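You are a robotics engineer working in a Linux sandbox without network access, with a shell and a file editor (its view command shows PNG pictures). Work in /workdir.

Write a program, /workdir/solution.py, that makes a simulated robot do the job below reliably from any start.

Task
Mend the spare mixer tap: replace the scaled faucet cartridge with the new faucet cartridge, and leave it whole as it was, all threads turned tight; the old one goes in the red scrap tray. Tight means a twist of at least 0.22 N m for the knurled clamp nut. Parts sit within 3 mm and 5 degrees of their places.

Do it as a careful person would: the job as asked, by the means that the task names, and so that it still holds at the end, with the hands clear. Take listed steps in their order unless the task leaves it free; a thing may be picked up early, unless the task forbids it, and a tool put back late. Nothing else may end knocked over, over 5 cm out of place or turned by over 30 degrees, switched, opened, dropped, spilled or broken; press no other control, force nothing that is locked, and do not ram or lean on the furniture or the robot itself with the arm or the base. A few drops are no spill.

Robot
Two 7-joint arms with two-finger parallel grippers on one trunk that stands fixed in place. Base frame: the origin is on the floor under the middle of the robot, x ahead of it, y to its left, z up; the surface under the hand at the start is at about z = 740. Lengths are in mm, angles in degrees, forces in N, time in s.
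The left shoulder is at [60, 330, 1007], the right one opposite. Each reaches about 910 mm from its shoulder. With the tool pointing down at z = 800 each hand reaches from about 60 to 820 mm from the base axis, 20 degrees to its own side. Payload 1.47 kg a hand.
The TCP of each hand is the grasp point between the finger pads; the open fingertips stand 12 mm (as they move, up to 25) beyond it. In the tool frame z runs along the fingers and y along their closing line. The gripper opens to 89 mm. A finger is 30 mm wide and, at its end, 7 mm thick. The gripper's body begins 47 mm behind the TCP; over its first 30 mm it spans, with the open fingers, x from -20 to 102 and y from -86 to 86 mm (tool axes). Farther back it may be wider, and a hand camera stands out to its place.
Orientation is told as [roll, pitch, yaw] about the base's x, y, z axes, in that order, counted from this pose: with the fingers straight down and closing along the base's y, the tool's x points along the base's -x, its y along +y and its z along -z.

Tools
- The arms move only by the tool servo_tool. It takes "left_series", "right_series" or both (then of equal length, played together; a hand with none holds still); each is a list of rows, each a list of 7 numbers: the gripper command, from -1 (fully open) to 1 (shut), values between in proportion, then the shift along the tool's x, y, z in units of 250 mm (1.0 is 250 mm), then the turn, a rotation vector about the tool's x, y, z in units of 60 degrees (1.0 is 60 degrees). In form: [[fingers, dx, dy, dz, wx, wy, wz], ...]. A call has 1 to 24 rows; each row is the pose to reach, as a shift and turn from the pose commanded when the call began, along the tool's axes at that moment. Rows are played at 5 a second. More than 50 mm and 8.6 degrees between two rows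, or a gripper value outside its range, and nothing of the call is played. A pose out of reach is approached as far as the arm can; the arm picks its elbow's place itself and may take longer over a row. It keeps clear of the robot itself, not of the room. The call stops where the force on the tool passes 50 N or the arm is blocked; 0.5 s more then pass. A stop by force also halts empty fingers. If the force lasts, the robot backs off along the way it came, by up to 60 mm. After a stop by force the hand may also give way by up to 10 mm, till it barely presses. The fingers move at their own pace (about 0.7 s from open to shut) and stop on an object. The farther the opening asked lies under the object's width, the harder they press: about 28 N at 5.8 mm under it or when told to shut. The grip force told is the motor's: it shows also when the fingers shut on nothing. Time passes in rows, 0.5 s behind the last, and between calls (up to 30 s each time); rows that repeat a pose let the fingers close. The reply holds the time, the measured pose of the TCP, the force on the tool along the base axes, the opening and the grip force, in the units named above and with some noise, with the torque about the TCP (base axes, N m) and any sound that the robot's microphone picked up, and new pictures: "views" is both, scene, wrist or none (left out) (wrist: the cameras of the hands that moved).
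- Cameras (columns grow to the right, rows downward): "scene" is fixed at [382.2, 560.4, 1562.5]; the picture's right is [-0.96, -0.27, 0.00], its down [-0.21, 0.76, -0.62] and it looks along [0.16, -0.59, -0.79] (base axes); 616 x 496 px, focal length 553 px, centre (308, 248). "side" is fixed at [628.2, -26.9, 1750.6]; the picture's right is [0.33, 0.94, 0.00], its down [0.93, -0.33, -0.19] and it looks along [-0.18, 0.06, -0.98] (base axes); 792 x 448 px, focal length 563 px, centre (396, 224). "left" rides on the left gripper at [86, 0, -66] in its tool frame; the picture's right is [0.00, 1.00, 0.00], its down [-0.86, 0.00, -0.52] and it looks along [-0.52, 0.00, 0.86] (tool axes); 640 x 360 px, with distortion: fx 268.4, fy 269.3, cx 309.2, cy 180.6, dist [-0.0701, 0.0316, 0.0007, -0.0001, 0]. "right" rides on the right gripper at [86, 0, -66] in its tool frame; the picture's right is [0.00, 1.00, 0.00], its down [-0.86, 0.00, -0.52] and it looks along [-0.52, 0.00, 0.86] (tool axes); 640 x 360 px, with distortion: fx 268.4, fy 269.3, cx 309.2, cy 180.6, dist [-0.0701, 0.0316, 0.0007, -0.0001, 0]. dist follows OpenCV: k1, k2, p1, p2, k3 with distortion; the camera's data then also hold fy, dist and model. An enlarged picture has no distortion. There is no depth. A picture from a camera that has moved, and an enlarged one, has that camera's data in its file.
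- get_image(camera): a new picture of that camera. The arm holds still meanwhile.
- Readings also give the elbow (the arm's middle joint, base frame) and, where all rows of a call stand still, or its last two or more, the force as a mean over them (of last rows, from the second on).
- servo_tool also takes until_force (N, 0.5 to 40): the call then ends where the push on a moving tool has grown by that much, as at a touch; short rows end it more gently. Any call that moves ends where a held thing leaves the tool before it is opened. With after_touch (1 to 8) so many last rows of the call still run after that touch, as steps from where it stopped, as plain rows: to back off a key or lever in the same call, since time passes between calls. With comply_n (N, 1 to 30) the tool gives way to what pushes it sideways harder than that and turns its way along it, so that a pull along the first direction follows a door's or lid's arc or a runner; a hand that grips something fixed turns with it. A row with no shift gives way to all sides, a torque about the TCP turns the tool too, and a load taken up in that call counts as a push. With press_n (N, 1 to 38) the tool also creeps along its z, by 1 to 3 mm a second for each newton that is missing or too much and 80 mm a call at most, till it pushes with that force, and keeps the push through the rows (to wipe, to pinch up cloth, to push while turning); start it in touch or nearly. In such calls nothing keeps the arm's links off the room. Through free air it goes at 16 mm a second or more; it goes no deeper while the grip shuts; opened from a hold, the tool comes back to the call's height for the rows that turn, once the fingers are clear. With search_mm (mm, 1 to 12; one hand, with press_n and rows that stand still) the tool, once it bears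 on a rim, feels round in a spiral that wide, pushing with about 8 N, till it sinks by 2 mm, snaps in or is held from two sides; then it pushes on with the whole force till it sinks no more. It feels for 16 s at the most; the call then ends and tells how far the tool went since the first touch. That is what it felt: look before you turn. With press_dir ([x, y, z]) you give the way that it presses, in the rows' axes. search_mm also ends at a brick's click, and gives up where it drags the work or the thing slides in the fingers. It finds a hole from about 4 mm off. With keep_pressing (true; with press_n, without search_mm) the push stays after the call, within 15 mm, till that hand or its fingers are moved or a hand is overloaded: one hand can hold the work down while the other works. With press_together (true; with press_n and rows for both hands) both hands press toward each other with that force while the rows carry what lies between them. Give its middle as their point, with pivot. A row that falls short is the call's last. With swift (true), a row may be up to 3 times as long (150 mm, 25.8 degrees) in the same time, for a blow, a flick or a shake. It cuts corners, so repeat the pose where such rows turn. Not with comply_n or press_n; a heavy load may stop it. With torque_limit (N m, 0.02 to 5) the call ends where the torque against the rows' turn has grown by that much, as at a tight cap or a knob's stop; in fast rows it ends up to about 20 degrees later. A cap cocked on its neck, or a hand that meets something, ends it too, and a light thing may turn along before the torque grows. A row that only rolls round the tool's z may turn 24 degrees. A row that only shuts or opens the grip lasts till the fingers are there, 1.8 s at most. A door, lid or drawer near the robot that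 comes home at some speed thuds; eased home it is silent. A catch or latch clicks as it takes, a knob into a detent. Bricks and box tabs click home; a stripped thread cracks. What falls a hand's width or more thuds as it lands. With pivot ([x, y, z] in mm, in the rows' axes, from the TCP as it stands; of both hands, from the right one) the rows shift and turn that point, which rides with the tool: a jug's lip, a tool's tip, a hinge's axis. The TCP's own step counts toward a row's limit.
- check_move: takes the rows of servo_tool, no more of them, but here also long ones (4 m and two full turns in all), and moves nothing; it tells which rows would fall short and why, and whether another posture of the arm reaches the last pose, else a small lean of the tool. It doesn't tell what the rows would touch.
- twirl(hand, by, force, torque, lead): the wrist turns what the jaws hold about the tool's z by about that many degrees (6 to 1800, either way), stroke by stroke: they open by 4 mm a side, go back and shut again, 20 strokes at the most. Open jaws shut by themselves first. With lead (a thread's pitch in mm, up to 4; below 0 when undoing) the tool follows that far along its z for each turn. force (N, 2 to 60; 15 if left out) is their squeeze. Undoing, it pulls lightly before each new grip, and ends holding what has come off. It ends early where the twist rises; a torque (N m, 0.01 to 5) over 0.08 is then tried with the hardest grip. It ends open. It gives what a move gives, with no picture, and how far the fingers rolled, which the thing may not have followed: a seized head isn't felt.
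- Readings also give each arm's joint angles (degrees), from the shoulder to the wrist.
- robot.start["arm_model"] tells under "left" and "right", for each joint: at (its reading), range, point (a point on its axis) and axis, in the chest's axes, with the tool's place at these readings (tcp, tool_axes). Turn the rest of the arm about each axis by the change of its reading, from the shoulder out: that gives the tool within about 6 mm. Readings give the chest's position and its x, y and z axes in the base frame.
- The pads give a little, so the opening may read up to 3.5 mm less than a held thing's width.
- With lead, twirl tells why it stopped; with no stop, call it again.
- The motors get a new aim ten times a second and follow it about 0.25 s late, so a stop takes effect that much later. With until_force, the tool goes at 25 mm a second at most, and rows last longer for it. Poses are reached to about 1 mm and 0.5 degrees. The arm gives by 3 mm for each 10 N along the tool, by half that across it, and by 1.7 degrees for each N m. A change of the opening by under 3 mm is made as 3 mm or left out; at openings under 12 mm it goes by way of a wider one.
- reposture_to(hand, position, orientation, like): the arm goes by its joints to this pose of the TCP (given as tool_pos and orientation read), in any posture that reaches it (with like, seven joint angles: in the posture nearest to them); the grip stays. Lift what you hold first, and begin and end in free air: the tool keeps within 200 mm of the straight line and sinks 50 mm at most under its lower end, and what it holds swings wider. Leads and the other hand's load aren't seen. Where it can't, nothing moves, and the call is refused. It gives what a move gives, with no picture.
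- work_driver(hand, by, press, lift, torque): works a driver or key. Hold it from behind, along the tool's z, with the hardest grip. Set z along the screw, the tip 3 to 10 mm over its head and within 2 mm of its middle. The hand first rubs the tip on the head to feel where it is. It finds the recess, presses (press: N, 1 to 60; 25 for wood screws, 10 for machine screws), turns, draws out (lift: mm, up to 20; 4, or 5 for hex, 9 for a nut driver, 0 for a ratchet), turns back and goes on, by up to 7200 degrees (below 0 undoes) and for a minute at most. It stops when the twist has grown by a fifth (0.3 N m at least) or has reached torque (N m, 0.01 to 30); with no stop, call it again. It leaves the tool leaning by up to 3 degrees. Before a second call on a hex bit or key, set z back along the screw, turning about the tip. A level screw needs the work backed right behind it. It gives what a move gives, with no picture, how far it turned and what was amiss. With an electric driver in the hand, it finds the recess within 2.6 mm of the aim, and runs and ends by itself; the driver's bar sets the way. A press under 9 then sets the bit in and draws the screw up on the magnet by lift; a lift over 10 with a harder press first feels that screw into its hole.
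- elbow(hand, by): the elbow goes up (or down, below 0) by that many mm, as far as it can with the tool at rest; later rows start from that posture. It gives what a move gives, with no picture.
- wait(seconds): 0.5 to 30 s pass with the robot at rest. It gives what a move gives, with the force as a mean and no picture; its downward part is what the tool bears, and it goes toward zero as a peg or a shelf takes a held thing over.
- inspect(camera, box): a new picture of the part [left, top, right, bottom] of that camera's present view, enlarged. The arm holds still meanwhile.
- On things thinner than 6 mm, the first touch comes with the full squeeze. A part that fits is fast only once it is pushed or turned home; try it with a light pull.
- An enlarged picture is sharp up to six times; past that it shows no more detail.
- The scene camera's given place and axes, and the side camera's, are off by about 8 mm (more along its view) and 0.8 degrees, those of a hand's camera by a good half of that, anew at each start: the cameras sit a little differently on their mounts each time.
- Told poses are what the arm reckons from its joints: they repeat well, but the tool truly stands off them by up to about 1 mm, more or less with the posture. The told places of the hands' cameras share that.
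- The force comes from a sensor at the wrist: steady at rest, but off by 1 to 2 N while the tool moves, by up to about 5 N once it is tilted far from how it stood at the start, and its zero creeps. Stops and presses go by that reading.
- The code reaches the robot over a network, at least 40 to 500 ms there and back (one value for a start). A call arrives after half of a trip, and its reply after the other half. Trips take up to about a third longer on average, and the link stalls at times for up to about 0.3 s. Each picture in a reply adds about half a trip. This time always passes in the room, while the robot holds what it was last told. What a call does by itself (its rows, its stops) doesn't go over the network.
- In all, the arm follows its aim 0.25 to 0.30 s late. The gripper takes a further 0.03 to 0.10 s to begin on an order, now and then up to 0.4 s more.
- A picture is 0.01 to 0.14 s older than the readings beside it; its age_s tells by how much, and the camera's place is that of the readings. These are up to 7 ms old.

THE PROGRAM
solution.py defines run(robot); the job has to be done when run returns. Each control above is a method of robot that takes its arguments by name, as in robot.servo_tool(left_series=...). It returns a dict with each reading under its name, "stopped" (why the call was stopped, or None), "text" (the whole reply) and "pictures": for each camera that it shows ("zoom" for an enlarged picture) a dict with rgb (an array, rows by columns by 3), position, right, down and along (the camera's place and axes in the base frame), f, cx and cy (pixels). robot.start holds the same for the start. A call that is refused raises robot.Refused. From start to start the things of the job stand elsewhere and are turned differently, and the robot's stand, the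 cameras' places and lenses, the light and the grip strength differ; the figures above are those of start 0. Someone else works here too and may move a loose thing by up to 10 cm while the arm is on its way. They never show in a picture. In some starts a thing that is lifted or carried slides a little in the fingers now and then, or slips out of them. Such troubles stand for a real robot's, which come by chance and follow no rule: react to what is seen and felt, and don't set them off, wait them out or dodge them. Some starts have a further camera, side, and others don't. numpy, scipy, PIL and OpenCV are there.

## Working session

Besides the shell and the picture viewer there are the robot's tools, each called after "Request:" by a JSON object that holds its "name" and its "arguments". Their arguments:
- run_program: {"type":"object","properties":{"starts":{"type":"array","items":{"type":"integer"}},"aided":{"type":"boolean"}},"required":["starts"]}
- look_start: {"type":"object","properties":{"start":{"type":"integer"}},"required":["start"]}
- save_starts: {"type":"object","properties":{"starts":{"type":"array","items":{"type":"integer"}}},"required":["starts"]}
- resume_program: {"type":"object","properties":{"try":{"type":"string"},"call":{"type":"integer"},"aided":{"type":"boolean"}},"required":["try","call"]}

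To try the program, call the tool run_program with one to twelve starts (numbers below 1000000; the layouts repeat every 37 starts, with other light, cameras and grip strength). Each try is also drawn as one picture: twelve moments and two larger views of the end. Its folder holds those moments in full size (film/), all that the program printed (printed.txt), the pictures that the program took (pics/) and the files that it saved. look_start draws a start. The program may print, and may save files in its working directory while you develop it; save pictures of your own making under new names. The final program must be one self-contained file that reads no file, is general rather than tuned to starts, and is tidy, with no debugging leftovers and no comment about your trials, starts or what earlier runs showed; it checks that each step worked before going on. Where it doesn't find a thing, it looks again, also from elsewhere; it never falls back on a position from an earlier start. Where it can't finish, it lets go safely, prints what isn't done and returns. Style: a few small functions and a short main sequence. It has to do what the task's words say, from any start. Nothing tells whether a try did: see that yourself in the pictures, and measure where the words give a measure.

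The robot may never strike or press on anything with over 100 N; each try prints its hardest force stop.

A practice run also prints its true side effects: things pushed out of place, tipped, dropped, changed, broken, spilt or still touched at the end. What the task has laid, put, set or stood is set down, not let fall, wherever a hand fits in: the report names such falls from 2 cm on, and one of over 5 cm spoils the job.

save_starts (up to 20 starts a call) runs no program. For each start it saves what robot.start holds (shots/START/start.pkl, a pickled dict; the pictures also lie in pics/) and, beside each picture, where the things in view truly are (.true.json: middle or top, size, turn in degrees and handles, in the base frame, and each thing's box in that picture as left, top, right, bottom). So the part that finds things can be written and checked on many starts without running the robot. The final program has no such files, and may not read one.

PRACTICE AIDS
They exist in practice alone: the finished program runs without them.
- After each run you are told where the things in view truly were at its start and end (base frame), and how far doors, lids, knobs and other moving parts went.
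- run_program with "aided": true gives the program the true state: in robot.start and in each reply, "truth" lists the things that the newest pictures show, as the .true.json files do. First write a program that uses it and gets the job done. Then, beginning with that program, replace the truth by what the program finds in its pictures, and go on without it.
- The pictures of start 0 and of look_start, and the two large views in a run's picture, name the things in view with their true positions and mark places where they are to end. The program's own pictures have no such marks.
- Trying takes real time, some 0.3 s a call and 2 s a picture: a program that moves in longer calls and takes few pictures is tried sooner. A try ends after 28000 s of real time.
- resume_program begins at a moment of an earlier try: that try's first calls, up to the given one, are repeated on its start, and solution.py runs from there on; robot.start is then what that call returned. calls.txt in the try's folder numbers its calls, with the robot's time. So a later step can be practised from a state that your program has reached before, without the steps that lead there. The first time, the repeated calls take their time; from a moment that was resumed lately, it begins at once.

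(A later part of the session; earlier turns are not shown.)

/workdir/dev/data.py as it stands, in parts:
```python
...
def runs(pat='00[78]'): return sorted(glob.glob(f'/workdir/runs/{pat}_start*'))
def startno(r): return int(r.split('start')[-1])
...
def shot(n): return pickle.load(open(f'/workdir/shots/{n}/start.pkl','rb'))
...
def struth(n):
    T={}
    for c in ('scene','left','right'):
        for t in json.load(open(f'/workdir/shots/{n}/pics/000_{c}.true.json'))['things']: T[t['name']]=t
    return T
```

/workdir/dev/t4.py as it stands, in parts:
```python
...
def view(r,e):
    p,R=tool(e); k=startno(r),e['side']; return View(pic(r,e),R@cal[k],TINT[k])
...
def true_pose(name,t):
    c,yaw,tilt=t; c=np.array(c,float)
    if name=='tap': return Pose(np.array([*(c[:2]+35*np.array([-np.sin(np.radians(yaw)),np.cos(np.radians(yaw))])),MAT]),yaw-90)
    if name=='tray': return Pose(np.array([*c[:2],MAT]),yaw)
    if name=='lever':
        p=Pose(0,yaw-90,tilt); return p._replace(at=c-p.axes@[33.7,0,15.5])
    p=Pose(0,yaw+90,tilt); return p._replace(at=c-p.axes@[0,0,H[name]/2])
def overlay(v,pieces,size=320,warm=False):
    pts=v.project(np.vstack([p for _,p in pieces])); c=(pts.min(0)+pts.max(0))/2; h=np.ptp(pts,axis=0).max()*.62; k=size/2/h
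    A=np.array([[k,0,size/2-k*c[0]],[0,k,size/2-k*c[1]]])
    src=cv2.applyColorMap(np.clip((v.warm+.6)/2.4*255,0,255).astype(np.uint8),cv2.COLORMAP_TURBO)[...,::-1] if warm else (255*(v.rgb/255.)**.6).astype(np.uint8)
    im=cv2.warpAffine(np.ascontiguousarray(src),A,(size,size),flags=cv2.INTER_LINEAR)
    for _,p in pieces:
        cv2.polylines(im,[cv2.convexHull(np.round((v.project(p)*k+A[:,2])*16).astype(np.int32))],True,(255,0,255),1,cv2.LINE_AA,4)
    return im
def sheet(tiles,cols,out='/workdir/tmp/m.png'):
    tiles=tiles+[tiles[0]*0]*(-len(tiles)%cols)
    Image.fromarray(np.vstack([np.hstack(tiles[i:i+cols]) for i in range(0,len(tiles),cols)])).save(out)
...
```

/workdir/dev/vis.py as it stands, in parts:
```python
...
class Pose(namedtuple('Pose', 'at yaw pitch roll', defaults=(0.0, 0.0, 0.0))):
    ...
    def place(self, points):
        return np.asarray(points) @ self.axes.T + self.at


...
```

```bash
cd /workdir && cat v2.py && cat dev/data.py dev/t4.py dev/t5.py dev/fing2.py && nproc && free -g
```

```text
import json, time
import numpy as np
from scipy.spatial.transform import Rotation as Rot

DOWN = np.diag([-1.0, 1.0, -1.0])
MAT = 748.0
TRUE = {}
LOG = []
SHORT = {'spare faucet lever': 'lever', 'faucet dome': 'dome', 'knurled clamp nut': 'nut', 'scaled faucet cartridge': 'old',
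         'new faucet cartridge': 'new', 'spare mixer tap': 'tap', 'scrap': 'tray'}

def axes(yaw, pitch=0.0):
    return Rot.from_euler('yz', [pitch, yaw], degrees=True).as_matrix() @ DOWN

def note(r):
    for t in r.get('truth') or []:
        n = SHORT.get(t['name'])
        if n:
            TRUE[n] = (t.get('centre') or t['top'], t['yaw'], t.get('tilt', 0))

class Hand:
    def __init__(s, robot, side):
        s.robot, s.side = robot, side
        s.sign = 1 if side == 'left' else -1
        s.shoulder = np.array([60., 330. * s.sign])
        s.grip = -1.0; s.yaw = 0.0; s.pitch = 0.0; s.held = None; s.last = {}
        s.read(robot.start)
        s.aim, s.R = s.pos.copy(), s.Rm.copy(); s.h0 = (s.pos.copy(), s.Rm.copy())
    def read(s, r):
        s.r = r
        g = lambda k: r[s.side + '_' + k]
        s.pos = np.array(g('tool_pos'), float); s.ori = g('orientation')
        s.Rm = Rot.from_euler('xyz', s.ori, degrees=True).as_matrix() @ DOWN
        s.force = np.array(g('force')); s.moment = np.array(g('moment')); s.gap = g('finger_gap'); s.gf = g('gripper_force')
        s.j7 = g('joint angles')[6]
        note(r)
    def show(s, tag):
        ex = [l[:150] for l in s.r['text'].split('\n') if not l.startswith(('left_', 'right_', 'chest', 'time')) and 'joints allow' not in l]
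        h = ''
        if s.held and s.held in TRUE:
            c, y, t = TRUE[s.held]
            h = f" | {s.held} {np.round(s.Rm.T @ (np.array(c) - s.pos), 1)} yaw {(y - s.ori[2] + 180) % 360 - 180:.0f} tilt {t}"
        for n, v in TRUE.items():
            if n != s.held and n in SEEN and (np.abs(np.array(v[0]) - SEEN[n][0]).max() > 2 or abs(v[2] - SEEN[n][2]) > 3 or abs(v[1] - SEEN[n][1]) > 3):
                h += f' MOVED {n} {SEEN[n]} -> {v}'
            if n == s.held or n not in SEEN or 'MOVED ' + n in h: SEEN[n] = v
        print(f"[{s.r['time']:.1f}] {tag} {s.side[0]} {s.pos} {s.ori} F{s.force} M{s.moment} gap {s.gap} gf {s.gf} j7 {s.j7}{h}", *ex)
    def play(s, rows, tag='', **kw):
        r = s.robot.servo_tool(**{s.side + '_series': [[float(v) for v in row] for row in rows]}, **kw)
        s.read(r)
        if r['stopped'] or 'press_n' in kw or 'comply_n' in kw:
            s.aim = s.pos.copy()
            if 'press_n' in kw: s.aim[2] -= 0.5 * max(0, s.force[2])
            if np.abs(rows[-1][4:]).max() > 0.02 or 'comply_n' in kw:
                s.R = s.Rm.copy()
                s.yaw += (s.ori[2] - s.yaw + 180) % 360 - 180
        else:
            s.aim = s.aim + s.R @ np.array(rows[-1][1:4]) * 250
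            s.R = s.R @ Rot.from_rotvec(np.array(rows[-1][4:]) * 60, degrees=True).as_matrix()
        s.show(tag)
        return r['stopped']
    def go(s, *points, yaw=None, pitch=None, gap=None, step=40., hold=0, tag='go', **kw):
        if gap is not None: s.grip = 1 - 2 * gap / 89
        yaw = s.yaw if yaw is None else yaw
        pitch = s.pitch if pitch is None else pitch
        if np.linalg.norm(s.force[:2]) < 1.5 and abs(s.force[2] + 0.5) < 2.0:
            if np.linalg.norm(s.pos - s.aim) > 1.0: s.aim = s.pos.copy()
            if Rot.from_matrix(s.R.T @ s.Rm).magnitude() > 0.006:
                s.R = s.Rm.copy(); s.yaw += (s.ori[2] - s.yaw + 180) % 360 - 180; s.pitch = s.ori[1]
        pts = [s.aim] + [np.array(p, float) for p in points]
        way = []
        for a, b in zip(pts, pts[1:]):
            n = max(1, int(np.ceil(np.linalg.norm(b - a) / step)))
            way += [a + (b - a) * k / n for k in range(1, n + 1)]
        way = way or [s.aim]
        n = int(np.ceil(np.hypot(yaw - s.yaw, pitch - s.pitch) / 7.5))
        if n > len(way):
            way = [s.aim] + way
            t = np.linspace(0, len(way) - 1, n + 1)[1:]
            way = list(np.stack([np.interp(t, np.arange(len(way)), np.array(way)[:, i]) for i in range(3)], 1))
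        n = len(way)
        poses = [(p, s.yaw + (yaw - s.yaw) * (k + 1) / n, s.pitch + (pitch - s.pitch) * (k + 1) / n) for k, p in enumerate(way)]
        poses += [poses[-1]] * hold
        for i in range(0, len(poses), 21):
            part = poses[i:i + 21]
            rows = [[s.grip, *(s.R.T @ (p - s.aim) / 250), *Rot.from_matrix(s.R.T @ axes(y, t)).as_rotvec(degrees=True) / 60] for p, y, t in part]
            s.yaw, s.pitch = part[-1][1:]
            if s.play(rows, tag, **kw): return True
        if np.linalg.norm(s.force) < 2.0 and points and np.linalg.norm(pts[-1] - pts[0]) > 30:
            s.aim += 0.4 * (s.pos - s.aim)
            s.R = s.R @ Rot.from_rotvec(0.4 * Rot.from_matrix(s.R.T @ s.Rm).as_rotvec()).as_matrix()
        return False
    def shift(s, d, step=40., hold=0, tag='shift', **kw):
        d = s.R.T @ np.array(d, float); n = max(1, int(np.ceil(np.linalg.norm(d) / step)))
        rows = [[s.grip, *(d * k / n / 250), 0, 0, 0] for k in range(1, n + 1)]
        return s.play(rows + rows[-1:] * hold, tag, **kw)
    def press(s, force, rows=6, tag='press', **kw):
        s.play([[s.grip, 0, 0, 0, 0, 0, 0]] * rows, tag, press_n=force, **kw)
    def to_z(s, z, **kw):
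        return s.go([*s.aim[:2], z], **kw)
    def jaws(s, gap):
        s.grip = 1 - 2 * gap / 89
        s.play([[s.grip, 0, 0, 0, 0, 0, 0]], 'jaws')
    def roll(s, yaw, rise=0., per=23.5, gap=None, tag='roll', hold=0, **kw):
        if gap is not None: s.grip = 1 - 2 * gap / 89
        by = s.yaw - yaw
        n = max(1, int(np.ceil(abs(by) / per)))
        rows = [[s.grip, 0, 0, -rise * k / n / 250, 0, 0, by * k / n / 60] for k in range(1, n + 1)]
        rows += [rows[-1]] * hold
        y0, j0 = s.yaw, s.j7
        s.yaw = yaw
        st = s.play(rows, tag, **kw)
        guess = y0 + s.sign * (s.j7 - j0) * 1.07
        if st: s.yaw = guess + (s.ori[2] - guess + 180) % 360 - 180
        return st
    def reach(s, xy, z):
        return 76 + np.sqrt(649 ** 2 - (z - 760) ** 2) - np.linalg.norm(np.array(xy[:2]) - s.shoulder)
    def pic(s, tag, X=None, size=None, cam=None):
        cam = cam or s.side
        if X is None:
            r = s.robot.get_image(camera=cam); p = r['pictures'][cam]
        else:
            p = s.robot.start['pictures'][cam]
            if cam == s.side:
                X = s.h0[0] + s.h0[1] @ s.Rm.T @ (np.array(X) - s.pos)
            d = np.array(X) - p['position']; z = d @ p['along']
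            u, v, h = p['cx'] + p['f'] * (d @ p['right']) / z, p['cy'] + p['f'] * (d @ p['down']) / z, size / 2 * p['f'] / z
            H, W = p['rgb'].shape[:2]
            box = [int(max(0, u - h)), int(max(0, v - h)), int(min(W, u + h)), int(min(H, v + h))]
            if box[2] - box[0] < 10 or box[3] - box[1] < 10: return
            r = s.robot.inspect(camera=cam, box=box); p = r['pictures']['zoom']
        note(r)
        name = f'p{len(LOG):03d}_{tag}.png'
        from PIL import Image
        Image.fromarray(p['rgb']).save(name)
        LOG.append(dict(name=name, tag=tag, side=s.side, cam=cam, pos=s.pos.tolist(), ori=list(s.ori), gap=s.gap, truth=dict(TRUE), time=s.r['time'],
                        data={k: (v.tolist() if isinstance(v, np.ndarray) else v) for k, v in p.items() if k != 'rgb'}))
        json.dump(LOG, open('log.json', 'w'))
    def park(s):
        s.go([*s.aim[:2], max(s.aim[2], 930)], [280, s.sign * 400, 1020], yaw=0, pitch=0, gap=89, tag='park')
    def inhand(s, tag):
        s.pic(tag)
        s.pic(tag + '_z', s.pos + s.Rm @ [0, 0, 25], 110)
SEEN = {}

def where(name):
    c, yaw, tilt = TRUE[name]
    c = np.array(c, float)
    if name == 'lever':
        k = np.radians(tilt)
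        c[:2] += np.array([-np.sin(np.radians(yaw)), np.cos(np.radians(yaw))]) * (33.6 * np.cos(k) - 0.5 * np.sin(k))
        c[2] += 33.6 * np.sin(k)
    return c, yaw, tilt


class Lost(Exception): pass

def check(h, width):
    if h.gap < width - 4:
        print('LOST', h.held, TRUE.get(h.held)); h.held = None
        raise Lost()

def centre_on(h):
    y = h.Rm[:, 1]
    for _ in range(2):
        f = h.force @ y; d = (h.pos - h.aim) @ y
        if abs(f) < 2.5 and abs(d) < 1.0: break
        h.shift(y * (d + 0.05 * f), hold=1, tag='centre')

WIDTH = dict(lever=35, dome=54, nut=47, old=10, new=10)
ABOVE = dict(lever=10, dome=8, nut=16.5, old=41, new=41)

def set_down(h, spot, z, pitch=0., gap=70):
    name = h.held
    p = h.aim.copy(); d = np.array(spot) - p[:2]; L = np.linalg.norm(d)
    check(h, WIDTH[name])
    h.go([*(p[:2] + d * min(1, 90 / L)), p[2]], [*spot, max(z + 50, p[2] - 80)], [*spot, z + 12], yaw=0, pitch=pitch, tag='carry')
    check(h, WIDTH[name])
    h.to_z(z - 8, step=4, until_force=3, tag='touch')
    h.jaws(gap)
    h.held = None

def top(h, xy):
    return min(935, max(z for z in range(850, 1000, 5) if h.reach(xy, z) > 8 or z == 850))

def fetch(h, name):
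    for attempt in range(4):
        c, yaw, tilt = where(name)
        h.go([*h.aim[:2], max(h.aim[2], top(h, h.aim))], [*c[:2], top(h, c)], [*c[:2], c[2] + ABOVE[name] + 70], yaw=0, pitch=0, gap=89, tag='tofetch')
        h.pic(name + '_mat'); c, yaw, tilt = where(name); h.pic(name + '_mat_z', TRUE[name][0], 150 if name == 'lever' else 110)
        if name in ('new', 'old') or attempt or (tilt > 5 and name != 'lever'):
            h.go([c[0], c[1] + h.sign * 40, c[2] + 120], yaw=90 * h.sign); h.pic(name + '_mat'); h.pic(name + '_mat_z', TRUE[name][0], 150 if name == 'lever' else 110)
        c, yaw, tilt = where(name)
        if tilt > (25 if name == 'lever' else 5): print('CANNOT', name, TRUE[name]); raise SystemExit
        y, t = 0, 0
        if name == 'lever': y, t = yaw + 90, -tilt
        if name in ('new', 'old'): y = h.sign * ((h.sign * yaw + 10) % 90 - 10)
        up = -axes(y, t)[:, 2]
        h.go(c + up * (ABOVE[name] + 45), yaw=y, pitch=t, gap=min(89, WIDTH[name] + 34), tag='near')
        h.pic(name + '_near')
        h.go(c + up * ABOVE[name], step=12, tag='down')
        h.pic(name + '_at')
        if np.linalg.norm(where(name)[0] - c) > 3: print('MOVED AWAY'); continue
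        h.jaws(0); h.held = name
        h.inhand(name + '_held')
        return

def over(h, name, yaw, z):
    c = where('dome' if False else 'tap')[0][:2] + [35, 0]
    d = (h.aim[:2] - c) / (np.linalg.norm(h.aim[:2] - c) + 1e-6)
    h.go([*h.aim[:2], h.aim[2] + 60], [*(c + d * 80), z], [*c, z], yaw=yaw, pitch=0, tag='carry')
    check(h, WIDTH[name])
    h.inhand(name + '_over')
    p, _, _ = where(name)
    c = where('tap')[0][:2] + [35, 0]
    off = p[:2] - h.pos[:2] if name != 'new' else np.zeros(2)
    return c - off * (np.linalg.norm(off) > 1.5)

def again(step):
    for k in range(3):
        try: return step(k)
        except Lost: pass
    raise SystemExit

def main(robot):
    t0 = time.time()
    note(robot.start)
    L, R = Hand(robot, 'left'), Hand(robot, 'right')
    c = np.array(TRUE['dome'][0][:2], float)
    TRUE.setdefault('tap', ([c[0] - 35, c[1], 807], -90, 0))
    w, o = (R, L) if R.reach(c, 950) > 15 or R.reach(c, 950) > L.reach(c, 950) else (L, R)
    S = w.sign
    axis = lambda: where('tap')[0][:2] + [35, 0]
    print('worker', w.side, w.reach(c, 950), TRUE)
    o.park()
    back = (w.shoulder - c) / np.linalg.norm(w.shoulder - c)
    for d, z, yaw in ((90, 1010, 0), (20, 960, 90), (20, 960, 180), (5, 948, 0)):
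        w.go([*(c + back * d), z], tag='view')
        if yaw * S != w.yaw: w.roll(yaw * S)
        w.pic('cal'); w.pic('cal_z', [*c, 920], 60)
    new = where('new')[0][:2]
    cands = [c + d for d in ([-127, 125], [-165, -120], [-170, 225], [-165, -220], [-30, 170], [-165, -320], [-50, -170], [-50, -290])]
    cands = [p for p in cands if np.linalg.norm(p - new) > 115 and w.reach(p, 900) > 20]
    lever_spot, spots = cands[0], cands[1:]
    print('spots', lever_spot, spots)
    def lever_off(k):
        if k: fetch(w, 'lever'); w.shift([0, 0, 40])
        else:
            w.go([*axis(), 945], [*axis(), 915.5], gap=60, step=15); w.jaws(0); w.held = 'lever'
            centre_on(w); w.inhand('lever_on')
            w.shift([0, 0, 28], step=4, tag='pop'); w.inhand('lever_up')
        set_down(w, lever_spot, MAT + 30, -20, 60)
        w.to_z(w.aim[2] + 70, pitch=0, gap=89)
    again(lever_off)
    def dome_off(k):
        if k: fetch(w, 'dome'); w.shift([0, 0, 40])
        else:
            w.go([*w.aim[:2], 935], [*axis(), 935], gap=89); w.pic('dome_on'); w.pic('dome_on_z', [*c, 880], 90)
            w.go([*axis(), 876], step=20); w.jaws(0); w.held = 'dome'
            centre_on(w); w.inhand('dome_on')
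            w.shift([0, 0, 8], step=4, tag='pop'); w.to_z(938, step=13); w.inhand('dome_up')
        set_down(w, spots[0], MAT + 24, 0, 80)
    again(dome_off)
    lo, hi = (-300, 0) if S < 0 else (0, 300)
    def nut_off(k):
        if k: fetch(w, 'nut'); w.shift([0, 0, 40])
        else:
            w.go([*w.aim[:2], 930], [*axis(), 930], gap=89); w.pic('nut_on'); w.pic('nut_on_z', [*c, 875], 90)
            w.to_z(879.7, step=20, gap=60)
            for k in range(7):
                if w.yaw != lo: w.roll(lo)
                w.jaws(0); w.held = 'nut'
                w.roll(hi, rise=1.25, tag='undo')
                if k >= 3:
                    z = w.pos[2]
                    w.shift([0, 0, 4], hold=2, tag='pull')
                    if w.force[2] > -2.5 and w.pos[2] > z + 2: break
                    w.shift([0, 0, -4], tag='relax')
                w.jaws(60)
            w.to_z(938, step=12)
            if S > 0: w.roll(0)
            w.inhand('nut_up')
        set_down(w, spots[1], MAT + 25, 0, 70)
    again(nut_off)
    tray = where('tray')[0][:2]
    relay = ([p for p in spots[2:] if o.reach(p, 900) > 10] or [c + [-60, 170]])[0]
    def old_off(k):
        if k: fetch(w, 'old'); w.shift([0, 0, 40])
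        else:
            w.go([*w.aim[:2], 935], [*axis(), 935], gap=89); w.pic('old_on'); w.pic('old_on_z', [*c, 880], 90)
            w.go([*axis(), 909], step=12, gap=35); w.jaws(0); w.held = 'old'; centre_on(w); w.inhand('old_on')
            w.shift([0, 0, 40], step=6, tag='pop'); w.inhand('old_up')
        if w.reach(tray, 880) > 10: set_down(w, tray, 752 + 77, 0, 35); w.to_z(900); return True
        set_down(w, relay, MAT + 77, 0, 35); w.to_z(900)
    def hand_over(name, to, z):
        def step(k):
            fetch(o, name); o.shift([0, 0, 40]); set_down(o, to, z + 77, 0, 35); o.to_z(890, gap=89); o.pic('placed')
        w.park(); again(step); o.park()
    if not again(old_off): hand_over('old', tray, 752)
    if w.reach(where('new')[0], 900) < 10: hand_over('new', relay, MAT)
    def new_in(k):
        fetch(w, 'new')
        turn = S * ((S * (w.yaw - TRUE['new'][1] - 90) + 20) % 360 - 20)
        turn = round(turn / 90) * 90
        p = over(w, 'new', w.yaw, 952)
        w.roll(turn); w.go([*p, 947], hold=1); check(w, 10); w.inhand('new_over')
        if w.to_z(905, step=4, until_force=5, tag='insert') and w.pos[2] > 911: w.press(8, 3, 'search', search_mm=3)
        w.jaws(35); w.held = None; w.to_z(938, gap=89)
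        w.pic('new_in'); w.pic('new_in_z', [*c, 880], 90); w.roll(0)
    again(new_in)
    print('wall', time.time() - t0)
    def nut_in(k):
        fetch(w, 'nut')
        p = over(w, 'nut', 0, 938)
        if S > 0: w.roll(hi)
        w.go([*p, 912], step=10)
        if w.to_z(878, step=4, until_force=4, tag='seat') and w.pos[2] > 887: w.press(6, 3, 'search', search_mm=3)
        check(w, 47)
    again(nut_in)
    tight = False
    for k in range(8):
        if k < 3:
            w.roll(lo, tag='screw', **(dict(press_n=4) if k == 0 else dict(rise=-1.25)))
        else:
            while w.yaw > lo + 5 and not tight:
                by = min(w.yaw - lo, 150)
                if w.roll(w.yaw - by, rise=-by / 240, per=6.5, tag='screw', torque_limit=0.15): tight = w.moment[2] > 0.1
        if tight: break
        z = w.pos[2]; w.jaws(60); w.roll(hi); w.go([*axis(), z + 0.3]); w.jaws(0)
    for k in range(16):
        w.roll(w.yaw - 2, hold=3, tag='tighten'); print('   nut', TRUE['nut'], 'tap', TRUE['tap'])
        if w.moment[2] > 0.42: break
    w.jaws(70); w.held = None; w.to_z(935, gap=89); w.pic('nut_in'); w.pic('nut_in_z', [*c, 875], 90); w.roll(0)
    def snap(name, z_top, gap):
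        for f in (12, 18, 24, 30):
            w.press(f, 7)
            if 'heard' in w.r['text']: break
        w.shift([0, 0, 0.5 * w.force[2]]); w.jaws(WIDTH[name] + 25); w.held = None
        w.to_z(z_top + 36); print('   ', TRUE[name]); w.go([*axis(), z_top + 33], gap=gap, hold=3)
        w.to_z(z_top + 18, step=3, until_force=4, tag='feel')
        w.press(30, 14); w.shift([0, 0, 20]); print('   ', TRUE[name])
        w.to_z(950, gap=89); w.pic(name + '_in'); w.pic(name + '_in_z', [*c, z_top], 90)
    def dome_in(k):
        fetch(w, 'dome')
        p = over(w, 'dome', 0, 938)
        w.go([*p, 910], step=10)
        if w.to_z(872, step=4, until_force=4, tag='seat') and w.pos[2] > 884: w.press(6, 3, 'search', search_mm=3)
        check(w, 54); snap('dome', 884, 28)
    again(dome_in)
    def lever_in(k):
        fetch(w, 'lever')
        p = over(w, 'lever', TRUE['tap'][1] + 90, 944)
        w.go([*p, 936])
        if w.to_z(911, step=3, until_force=4, tag='seat') and w.pos[2] > 922: w.press(6, 3, 'search', search_mm=3)
        check(w, 35); snap('lever', 921, 3)
    again(lever_in)
    print('wall', time.time() - t0, TRUE)

def run(robot):
    try: main(robot)
    except SystemExit: print('gave up')
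    print('.' * 3000)
import json, glob, pickle, os, numpy as np
from PIL import Image
from scipy.spatial.transform import Rotation as Rot
DOWN=np.diag([-1.,1,-1])
def runs(pat='00[78]'): return sorted(glob.glob(f'/workdir/runs/{pat}_start*'))
def startno(r): return int(r.split('start')[-1])
def log(r): return json.load(open(r+'/log.json'))
def pic(r,e):
    p={k:(np.array(v) if isinstance(v,list) else v) for k,v in e['data'].items()}
    p['rgb']=np.array(Image.open(r+'/'+e['name']).convert('RGB')); return p
def tool(e): return np.array(e['pos']), Rot.from_euler('xyz',e['ori'],degrees=True).as_matrix()@DOWN
def shot(n): return pickle.load(open(f'/workdir/shots/{n}/start.pkl','rb'))
def stool(s,side): return np.array(s[side+'_tool_pos']), Rot.from_euler('xyz',s[side+'_orientation'],degrees=True).as_matrix()@DOWN
def struth(n):
    T={}
    for c in ('scene','left','right'):
        for t in json.load(open(f'/workdir/shots/{n}/pics/000_{c}.true.json'))['things']: T[t['name']]=t
    return T
from vis import *
from data import *
import time
cal=pickle.load(open('cal.pkl','rb'))
def tint_of(pic):
    v=View(pic); g=np.array([[x,y,MAT] for x in range(330,820,10) for y in range(-600,450,10)])
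    u=v.project(g); u=u[(u>0).all(1)&(u<[639,359]).all(1)].astype(int); w=v.warm[u[:,1],u[:,0]]; r=v.red[u[:,1],u[:,0]]
    k=np.abs(w-np.percentile(w,20))<0.1
    return np.median(w[k]),np.median(r[k])
TINT={(n,s):tint_of(shot(n)['pictures'][s]) for n in range(20) for s in('left','right')}
def view(r,e):
    p,R=tool(e); k=startno(r),e['side']; return View(pic(r,e),R@cal[k],TINT[k])
H=dict(lever=31,dome=33,nut=16,old=72,new=72)
def true_pose(name,t):
    c,yaw,tilt=t; c=np.array(c,float)
    if name=='tap': return Pose(np.array([*(c[:2]+35*np.array([-np.sin(np.radians(yaw)),np.cos(np.radians(yaw))])),MAT]),yaw-90)
    if name=='tray': return Pose(np.array([*c[:2],MAT]),yaw)
    if name=='lever':
        p=Pose(0,yaw-90,tilt); return p._replace(at=c-p.axes@[33.7,0,15.5])
    p=Pose(0,yaw+90,tilt); return p._replace(at=c-p.axes@[0,0,H[name]/2])
def overlay(v,pieces,size=320,warm=False):
    pts=v.project(np.vstack([p for _,p in pieces])); c=(pts.min(0)+pts.max(0))/2; h=np.ptp(pts,axis=0).max()*.62; k=size/2/h
    A=np.array([[k,0,size/2-k*c[0]],[0,k,size/2-k*c[1]]])
    src=cv2.applyColorMap(np.clip((v.warm+.6)/2.4*255,0,255).astype(np.uint8),cv2.COLORMAP_TURBO)[...,::-1] if warm else (255*(v.rgb/255.)**.6).astype(np.uint8)
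    im=cv2.warpAffine(np.ascontiguousarray(src),A,(size,size),flags=cv2.INTER_LINEAR)
    for _,p in pieces:
        cv2.polylines(im,[cv2.convexHull(np.round((v.project(p)*k+A[:,2])*16).astype(np.int32))],True,(255,0,255),1,cv2.LINE_AA,4)
    return im
def sheet(tiles,cols,out='/workdir/tmp/m.png'):
    tiles=tiles+[tiles[0]*0]*(-len(tiles)%cols)
    Image.fromarray(np.vstack([np.hstack(tiles[i:i+cols]) for i in range(0,len(tiles),cols)])).save(out)
def placed(name,pose): return [(c,pose.place(p)) for c,p in SHAPES[name]]
def fit(v,name,pose,step=2,rounds=5):
    f=lambda q: pose._replace(at=np.array([q[0],q[1],pose.at[2]]),yaw=q[2])
    q,s=climb(lambda q:v.match(placed(name,f(q))),[*pose.at[:2],pose.yaw],[step,step,0 if name in('dome','nut') else step*2],rounds)
    return f(q),s
if __name__=='__main__':
    tiles=[]
    for r in ('008_start2','008_start6'):
        r='/workdir/runs/'+r
        for name,tag in(('tap','cal'),('tray','cal'),('lever','lever_mat_z'),('dome','dome_mat_z'),('nut','nut_mat_z'),('new','new_mat_z')):
            e=[e for e in log(r) if e['tag']==tag][0]; v=view(r,e); t=true_pose(name,e['truth'][name]); t0=time.time()
            p,s=fit(v,name,t); print(name,np.round(p.at-t.at,1),round(p.yaw-t.yaw,1),round(s,2),round(time.time()-t0,2))
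            tiles+=[overlay(v,placed(name,p)),overlay(v,placed(name,p),warm=True)]
    sheet(tiles,6)
from t4 import *
def masked(r,e,tap=True):
    v=view(r,e); p,R=tool(e); t=true_pose('tap',e['truth']['tap'])
    v.seen=v.mask(t.place(box((-100,220),(-390,390),[0]))).astype(np.float32)
    for f in fingers(e['gap']): v.seen[v.mask(f@R.T+p,margin=1)]=0
    for c,q in pieces_of('tap',t)[1:4]: v.seen[v.mask(q,margin=3)]=0
    return v
OFF={1:(-1.3,.2),10:(-1,.6),11:(-1,-1.1),12:(-.7,-.3),14:(0,.3),18:(2.1,-.2),2:(.4,-.5),4:(1.8,.2),6:(-1.8,.1),7:(1.1,1.1),8:(-.2,-.8),9:(-1,-.7)}
if __name__=='__main__':
  for name in('nut','dome','lever','new','old'):
    for suf in('_mat','_mat_z','_near','_at'):
        rows=[]
        for r in runs('008'):
            for e in log(r):
                if e['tag']!=name+suf: continue
                t=true_pose(name,e['truth'][name]); p0,R=tool(e)
                if t.pitch>25 or t.at[2]>760 or np.linalg.norm(t.at[:2]-p0[:2])>60: continue
                v=masked(r,e); p,s=refine(v,name,t._replace(at=t.at+[2,-2,0]))
                d=R.T@(p.at-t.at-[*OFF[startno(r)],0]); rows.append([*d[:2],p.yaw-t.yaw,s])
        A=np.array(rows); print(name+suf,len(A),'mean',A.mean(0).round(2),'sd',A.std(0).round(2),'max',np.abs(A).max(0).round(1),'minscore',A[:,3].min().round(2))
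from fing import *
import time
def paint(view,pieces,maps):
    polys=[view.project(p) for _,p in pieces]
    allp=np.vstack(polys); H,W=view.rgb.shape[:2]
    x0,y0=np.clip(np.floor(allp.min(0)).astype(int),0,[W,H]); x1,y1=np.clip(np.ceil(allp.max(0)).astype(int)+1,0,[W,H])
    if x1<=x0 or y1<=y0: return 0.
    out=np.zeros((y1-y0,x1-x0),np.float32)
    for (k,_),q in zip(pieces,polys):
        m=np.zeros(out.shape,np.uint8)
        cv2.fillConvexPoly(m,cv2.convexHull(np.round((q-[x0,y0])*16).astype(np.int32)),1,cv2.LINE_8,4)
        np.copyto(out,maps[k][y0:y1,x0:x1],where=m>0)
    return float(out.sum())
def climb(f,x,steps,rounds=5):
    x=np.array(x,float); best=f(x); steps=np.array(steps,float)
    dirs=[np.array(d) for d in itertools.product((-1,0,1),repeat=len(x)) if 0<np.abs(d).sum()<=2]
    for _ in range(rounds):
        moved=True
        while moved:
            moved=False
            for d in dirs:
                s=f(x+d*steps)
                if s>best: best,x,moved=s,x+d*steps,True
        steps=steps/2
    return x,best
def calib(pic,p,R,gap=88.9):
    v=View(pic); K=2
    g=cv2.resize(v.rgb.max(2),None,fx=K,fy=K,interpolation=cv2.INTER_CUBIC).astype(np.float32)
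    v.P=np.array([[K,0,(K-1)/2],[0,K,(K-1)/2],[0,0,1]])@v.P; v.rgb=g
    lev=np.percentile(g[int(.8*len(g)):],15); hi=np.percentile(g,60)
    dark=np.clip(1-2*(g-lev)/(0.8*(hi-lev)),-1,1)
    maps={'dark':dark,'light':-dark}
    def score(d,m):
        t=0
        for sg in(-1,1):
            ring=box((-15-m,15+m),(sg*(gap/2-m),sg*(gap/2+7+m)),(-2,12+m)); tip=box((-15,15),(sg*gap/2,sg*(gap/2+7)),(-2,12))
            t+=paint(v,[('light',(ring-d)@R.T+p),('dark',(tip-d)@R.T+p)],maps)
        return t
    d,_=climb(lambda d:score(d,3),[0,0,0],[4,4,4],3)
    d,s=climb(lambda d:score(d,1.5),d,[1,1,1],4)
    return d,s
def dots(v,X):
    c=v.project(X); f=v.rgb.astype(float)+10; scale=np.linalg.norm(v.project(np.array(X)+[0,1,0])-c)
    yy,xx=np.mgrid[:f.shape[0],:f.shape[1]]; near=np.hypot(xx-c[0],yy-c[1])<9*scale
    if near.sum()<50: return None
    l=np.log(f); red=l[...,0]-l[...,1]; blue=l[...,2]-l[...,0]; out=[]
    for m in(red,blue):
        m=cv2.GaussianBlur(m,(0,0),1); m=m-np.median(m[near]); w=(m>0.5*m[near].max())&near
        out.append([xx[w].mean(),yy[w].mean()])
    return np.array(out)
if __name__=='__main__':
    cal={}; t=time.time()
    for n in range(20):
        s=shot(n)
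        for side in('left','right'):
            cal[n,side]=calib(s['pictures'][side],*stool(s,side))[0]
    print('time',(time.time()-t)/40); A=np.array(list(cal.values())); print('mean',A.mean(0),'sd',A.std(0),np.abs(A).max(0))
    pickle.dump(cal,open('/workdir/dev/cal.pkl','wb'))
    for r in runs('008'):
        line=[]
        for e in log(r):
            if e['tag'] not in('cal_z','lever_on_z'): continue
            p,R=tool(e); d=cal[startno(r),e['side']]; v=View(pic(r,e),R@d); X=[*e['truth']['dome'][0][:2],921]
            u=dots(v,X)
            if u is None: continue
            g=np.array([v.ground(k,921) for k in u]); err=R.T@(g.mean(0)-X)
            line.append(f'({err[0]:5.1f},{err[1]:5.1f})')
        print(startno(r),e['side'][0],np.round(d,1),*line, np.round(np.linalg.norm(g[0]-g[1]),1))
2
               total        used        free      shared  buff/cache   available
Mem:               3           0           3           0           0           3
Swap:              0           0           0
```

```bash
cd /workdir && cat mock.py && cat pl.py && ls runs runs/008_start2 | head -150 && python3 -c "
import pickle
s=pickle.load(open('shots/0/start.pkl','rb')); print(s.keys()); print(s['arm_model']); print(s['text'])"
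```

```text
"""Kinematic stand-in to catch coding errors before a slow run."""
import pickle, json, numpy as np, sys, os
from scipy.spatial.transform import Rotation as Rot
DOWN=np.diag([-1.,1,-1])
class Mock:
    class Refused(Exception): pass
    def __init__(s,n):
        s.start=pickle.load(open(f'/workdir/shots/{n}/start.pkl','rb'))
        T={}
        for c in ('scene','left','right'):
            for t in json.load(open(f'/workdir/shots/{n}/pics/000_{c}.true.json'))['things']: T[t['name']]=t
        d=T['faucet dome']
        T['a']=dict(d,name='knurled clamp nut'); T['b']=dict(d,name='scaled faucet cartridge')
        s.start['truth']=list(T.values()); s.state=dict(s.start); s.t=0
        s.R={k:Rot.from_euler('xyz',s.start[k+'_orientation'],degrees=True).as_matrix()@DOWN for k in('left','right')}
    def servo_tool(s,left_series=None,right_series=None,**kw):
        for k,rows in(('left',left_series),('right',right_series)):
            if rows is None: continue
            assert 1<=len(rows)<=24,len(rows)
            a=np.array([[0]*7]+rows); d=np.diff(a,axis=0)
            assert np.linalg.norm(d[:,1:4],axis=1).max()*250<=50,d
            assert np.linalg.norm(d[:,4:],axis=1).max()*60<=(24 if np.abs(d[:,4:6]).max()==0 else 8.6),np.linalg.norm(d[:,4:],axis=1)*60
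            assert np.abs(a[:,0]).max()<=1
            s.state[k+'_tool_pos']=list(np.round(np.array(s.state[k+'_tool_pos'])+s.R[k]@a[-1,1:4]*250,1))
            s.R[k]=s.R[k]@Rot.from_rotvec(a[-1,4:]*60,degrees=True).as_matrix()
            s.state[k+'_orientation']=[float(v) for v in np.round(Rot.from_matrix(s.R[k]@DOWN).as_euler('xyz',degrees=True),1)]
            s.t+=len(rows)*.2+.7
        s.state['time']=s.t; s.state['text']=''
        return dict(s.state)
    def get_image(s,camera): return dict(s.state)
    def inspect(s,camera,box): return dict(s.state,pictures={'zoom':s.start['pictures'][camera]})
if __name__=='__main__':
    import importlib.util
    sp=importlib.util.spec_from_file_location('m',sys.argv[1]); m=importlib.util.module_from_spec(sp); sp.loader.exec_module(m)
    os.makedirs('/tmp/mock',exist_ok=True); os.chdir('/tmp/mock')
    m.run(Mock(int(sys.argv[2])))
import sys,re
f,a,b=sys.argv[1],float(sys.argv[2]),float(sys.argv[3]); pat=sys.argv[4] if len(sys.argv)>4 else ''
for l in open(f'runs/{f}/printed.txt'):
    m=re.match(r'\[([\d.]+)\]',l)
    if m and a<=float(m[1])<=b and re.search(pat,l):
        l=re.sub(r'stopped in row (\d+) \(\w+ hand\): the force on the tool changed.*',r'TOUCH r\1',l)
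        l=re.sub(r'\[ +','[',re.sub(r' +',' ',l)).replace(', ',' '); l=re.sub(r' j7 \S+','',l); l=re.sub(r' gf \S+','',l)
        print(l.rstrip()[:290])
runs:
002_start0
003_start0
004_start0
005_start0
006_start0
007_start13
007_start3
007_start5
007_start6
008_start1
008_start10
008_start11
008_start12
008_start14
008_start18
008_start2
008_start4
008_start6
008_start7
008_start8
008_start9

runs/008_start2:
calls.txt
film
film.png
log.json
p000_cal.png
p001_cal_z.png
p002_cal.png
p003_cal_z.png
p004_cal.png
p005_cal_z.png
p006_cal.png
p007_cal_z.png
p008_lever_on.png
p009_lever_on_z.png
p010_lever_up.png
p011_lever_up_z.png
p012_dome_on.png
p013_dome_on_z.png
p014_dome_on.png
p015_dome_on_z.png
p016_dome_up.png
p017_dome_up_z.png
p018_nut_on.png
p019_nut_on_z.png
p020_nut_up.png
p021_nut_up_z.png
p022_old_on.png
p023_old_on_z.png
p024_old_on.png
p025_old_on_z.png
p026_old_up.png
p027_old_up_z.png
p028_old_mat.png
p029_old_mat_z.png
p030_old_mat.png
p031_old_mat_z.png
p032_old_near.png
p033_old_at.png
p034_old_held.png
p035_old_held_z.png
p036_placed.png
p037_new_mat.png
p038_new_mat_z.png
p039_new_mat.png
p040_new_mat_z.png
p041_new_near.png
p042_new_at.png
p043_new_held.png
p044_new_held_z.png
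p045_new_over.png
p046_new_over_z.png
p047_new_over.png
p048_new_over_z.png
p049_new_in.png
p050_new_in_z.png
p051_nut_mat.png
p052_nut_mat_z.png
p053_nut_near.png
p054_nut_at.png
p055_nut_held.png
p056_nut_held_z.png
p057_nut_over.png
p058_nut_over_z.png
p059_nut_in.png
p060_nut_in_z.png
p061_dome_mat.png
p062_dome_mat_z.png
p063_dome_near.png
p064_dome_at.png
p065_dome_held.png
p066_dome_held_z.png
p067_dome_over.png
p068_dome_over_z.png
p069_dome_in.png
p070_dome_in_z.png
p071_lever_mat.png
p072_lever_mat_z.png
p073_lever_near.png
p074_lever_at.png
p075_lever_held.png
p076_lever_held_z.png
p077_lever_over.png
p078_lever_over_z.png
p079_lever_in.png
p080_lever_in_z.png
pics
printed.txt
solution.py
dict_keys(['stopped', 'text', 'time', 'left_tool_pos', 'left_orientation', 'left_force', 'left_moment', 'left_finger_gap', 'left_gripper_force', 'left_joint angles', 'left_elbow', 'right_tool_pos', 'right_orientation', 'right_force', 'right_moment', 'right_finger_gap', 'right_gripper_force', 'right_joint angles', 'right_elbow', 'chest position', 'chest axes', 'pictures', 'arm_model'])
{'left': {'at': [46.64, -20.9, -11.1, 107.35, -3.93, 93.12, -143.86], 'range': [[-175.0, 175.0], [-116.0, 118.0], [-175.0, 175.0], [-3.0, 181.0], [-175.0, 175.0], [-95.0, 178.0], [-175.0, 175.0]], 'point': [[60.0, 330.0, 0.0], [60.0, 330.0, 0.0], [-11.8, 406.0, 273.7], [28.6, 377.9, 292.1], [304.8, 183.6, 388.3], [304.8, 183.6, 388.3], [366.3, 138.8, 291.4]], 'axis': [[0.0, 0.0, -1.0], [0.7271, 0.6865, 0.0], [0.2449, -0.2594, -0.9342], [0.5901, 0.8044, -0.0687], [-0.8073, 0.5875, -0.0555], [0.5884, 0.8086, -0.0002], [-0.0007, 0.0008, 1.0]], 'slides': [False, False, False, False, False, False, False], 'tcp': [366.4, 138.6, 141.6], 'tool_axes': [[-1.0, -0.0016, -0.0007], [-0.0016, 1.0, -0.0008], [0.0007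, -0.0008, -1.0]]}, 'right': {'at': [61.44, -22.73, -21.92, 107.09, -8.27, 94.05, -139.44], 'range': [[-175.0, 175.0], [-116.0, 118.0], [-175.0, 175.0], [-3.0, 181.0], [-175.0, 175.0], [-95.0, 178.0], [-175.0, 175.0]], 'point': [[60.0, -330.0, 0.0], [60.0, -330.0, 0.0], [5.9, -429.4, 270.2], [44.6, -399.4, 289.1], [307.5, -189.7, 390.1], [307.5, -189.7, 390.1], [365.3, -140.2, 293.1]], 'axis': [[0.0, 0.0, 1.0], [-0.8783, 0.4781, 0.0], [-0.1847, -0.3394, 0.9223], [-0.6503, 0.7459, 0.1442], [0.7587, 0.6476, 0.0716], [-0.6493, 0.7606, 0.0007], [0.0003, 0.0012, -1.0]], 'slides': [False, False, False, False, False, False, False], 'tcp': [365.4, -140.0, 143.3], 'tool_axes': [[-1.0, 0.0013, -0.0003], [0.0013, 1.0, 0.0012], [0.0003, 0.0012, -1.0]]}}
time: 0.0
left_tool_pos: [366.5, 138.7, 1148.5]
left_orientation: [0.0, 0.0, 0.1]
left_force: [0.0, 0.0, 0.0]
left_moment: [0.0, 0.0, 0.0]
left_finger_gap: 88.9
left_gripper_force: 0.0
left_joint angles: [46.6, -20.9, -11.1, 107.4, -3.9, 93.1, -143.9]
left_elbow: [28.0, 378.0, 1299.1]
right_tool_pos: [365.3, -139.8, 1150.3]
right_orientation: [0.1, 0.0, -0.1]
right_force: [0.0, 0.0, 0.0]
right_moment: [0.0, 0.0, 0.0]
right_finger_gap: 88.9
right_gripper_force: 0.0
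right_joint angles: [61.4, -22.7, -21.9, 107.1, -8.3, 94.0, -139.4]
right_elbow: [45.1, -398.9, 1296.0]
chest position: [-0.1, -0.2, 1006.8]
chest axes: [[1.0, 0.0004, 0.0], [-0.0004, 1.0, 0.0], [0.0, 0.0, 1.0]]
```

View /workdir/start0/pics/000_right.png

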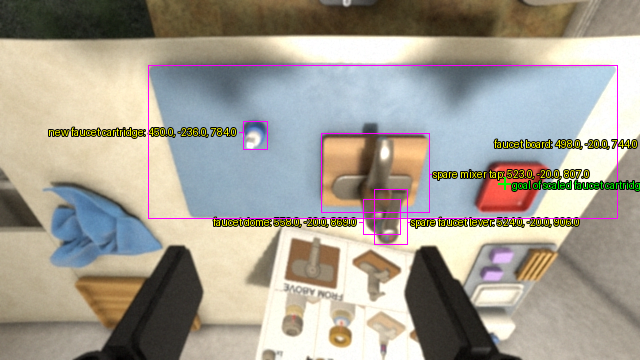

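View /workdir/start0/pics/000_scene.png

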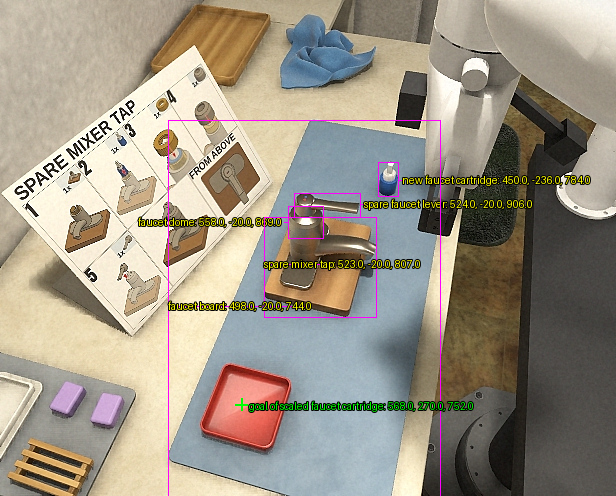

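```bash
cd /workdir/dev && cat > t6.py <<'EOF'
from t5 import *
tiles=[]
for r in runs('008'):
    for e in log(r):
        if e['tag']!='new_mat_z': continue
        t=true_pose('new',e['truth']['new']); v=view(r,e)
        d=v.origin-t.at; 
        im=overlay(v,[('x',t.place(box((17.5,20.5),(-2.5,2.5),(24,35))))]+[('x',t.place([[0,0,0],[0,0,0.1]])+[a,b,c]) for a,b,c in((25,25,0),(-25,-25,0),(0,0,75))],size=260)
        cv2.putText(im,f"{startno(r)} {np.degrees(np.arctan2(np.hypot(*d[:2]),d[2]-35)):.0f}",(2,14),0,.5,(255,255,0))
        tiles.append(im)
sheet(tiles[:24],6)
EOF
python3 t6.py
```

```text
(no output)
```

View /workdir/tmp/m.png

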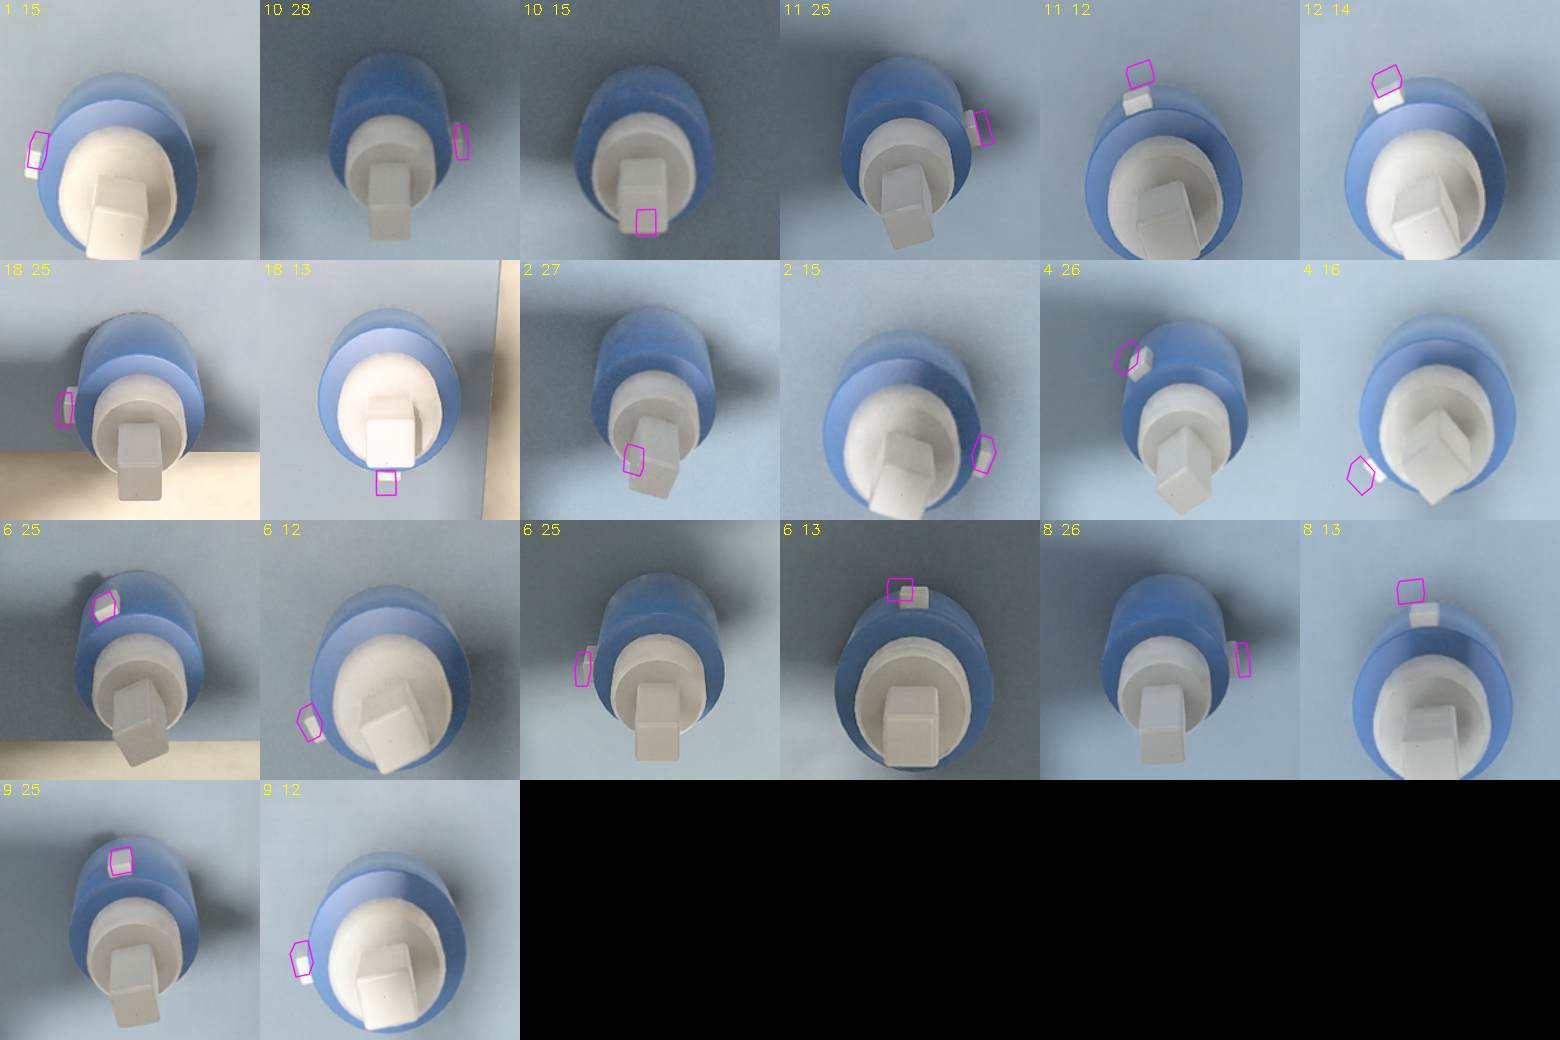

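```bash
cd /workdir/dev && python3 - <<'EOF'
from data import *
for n in range(20):
    T=struth(n); d=np.array(T['faucet dome']['centre'][:2]); c=T['new faucet cartridge']; nc=np.array(c['centre'][:2])
    tr=[v for k,v in T.items() if 'scrap' in k][0]; t=np.array((tr.get('centre') or tr['top'])[:2])
    f=lambda p:(int(np.linalg.norm(p-[60,330])),int(np.linalg.norm(p-[60,-330])))
    s=shot(n); sh=s['arm_model']['right']['point'][0]
    print(n,d,T['spare mixer tap']['yaw'],'L,R',f(d),'new',nc-d,f(nc),'tray',t-d,f(t),sh,s['chest position'],s['right_tool_pos'],list(s['pictures']))
EOF
cd /workdir; grep -h -B1 -A1 "centre" runs/008_start18/printed.txt | cut -c1-200 | head -30
```

```text
0 [558. -20.] -90.0 L,R (608, 586) new [-108. -216.] (687, 401) tray [ 10. 290.] (511, 786) [60.0, -330.0, 0.0] [-0.1, -0.2, 1006.8] [365.3, -139.8, 1150.3] ['scene', 'right', 'left', 'side']
1 [ 558. -170.] -90.0 L,R (705, 523) new [  18. -212.] (879, 518) tray [ 10. 290.] (549, 678) [60.0, -330.0, 0.0] [-0.2, 0.2, 1007.0] [360.3, -290.5, 1138.3] ['scene', 'right', 'left', 'side']
2 [ 608. -120.] -90.0 L,R (709, 586) new [ -40. -170.] (801, 509) tray [ 10. 290.] (580, 749) [60.0, -330.0, 0.0] [-0.1, -0.1, 1007.0] [385.6, -255.3, 1120.5] ['scene', 'right', 'left', 'side']Traceback (most recent call last):
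  File "<stdin>", line 7, in <module>
KeyError: 'spare mixer tap'
```

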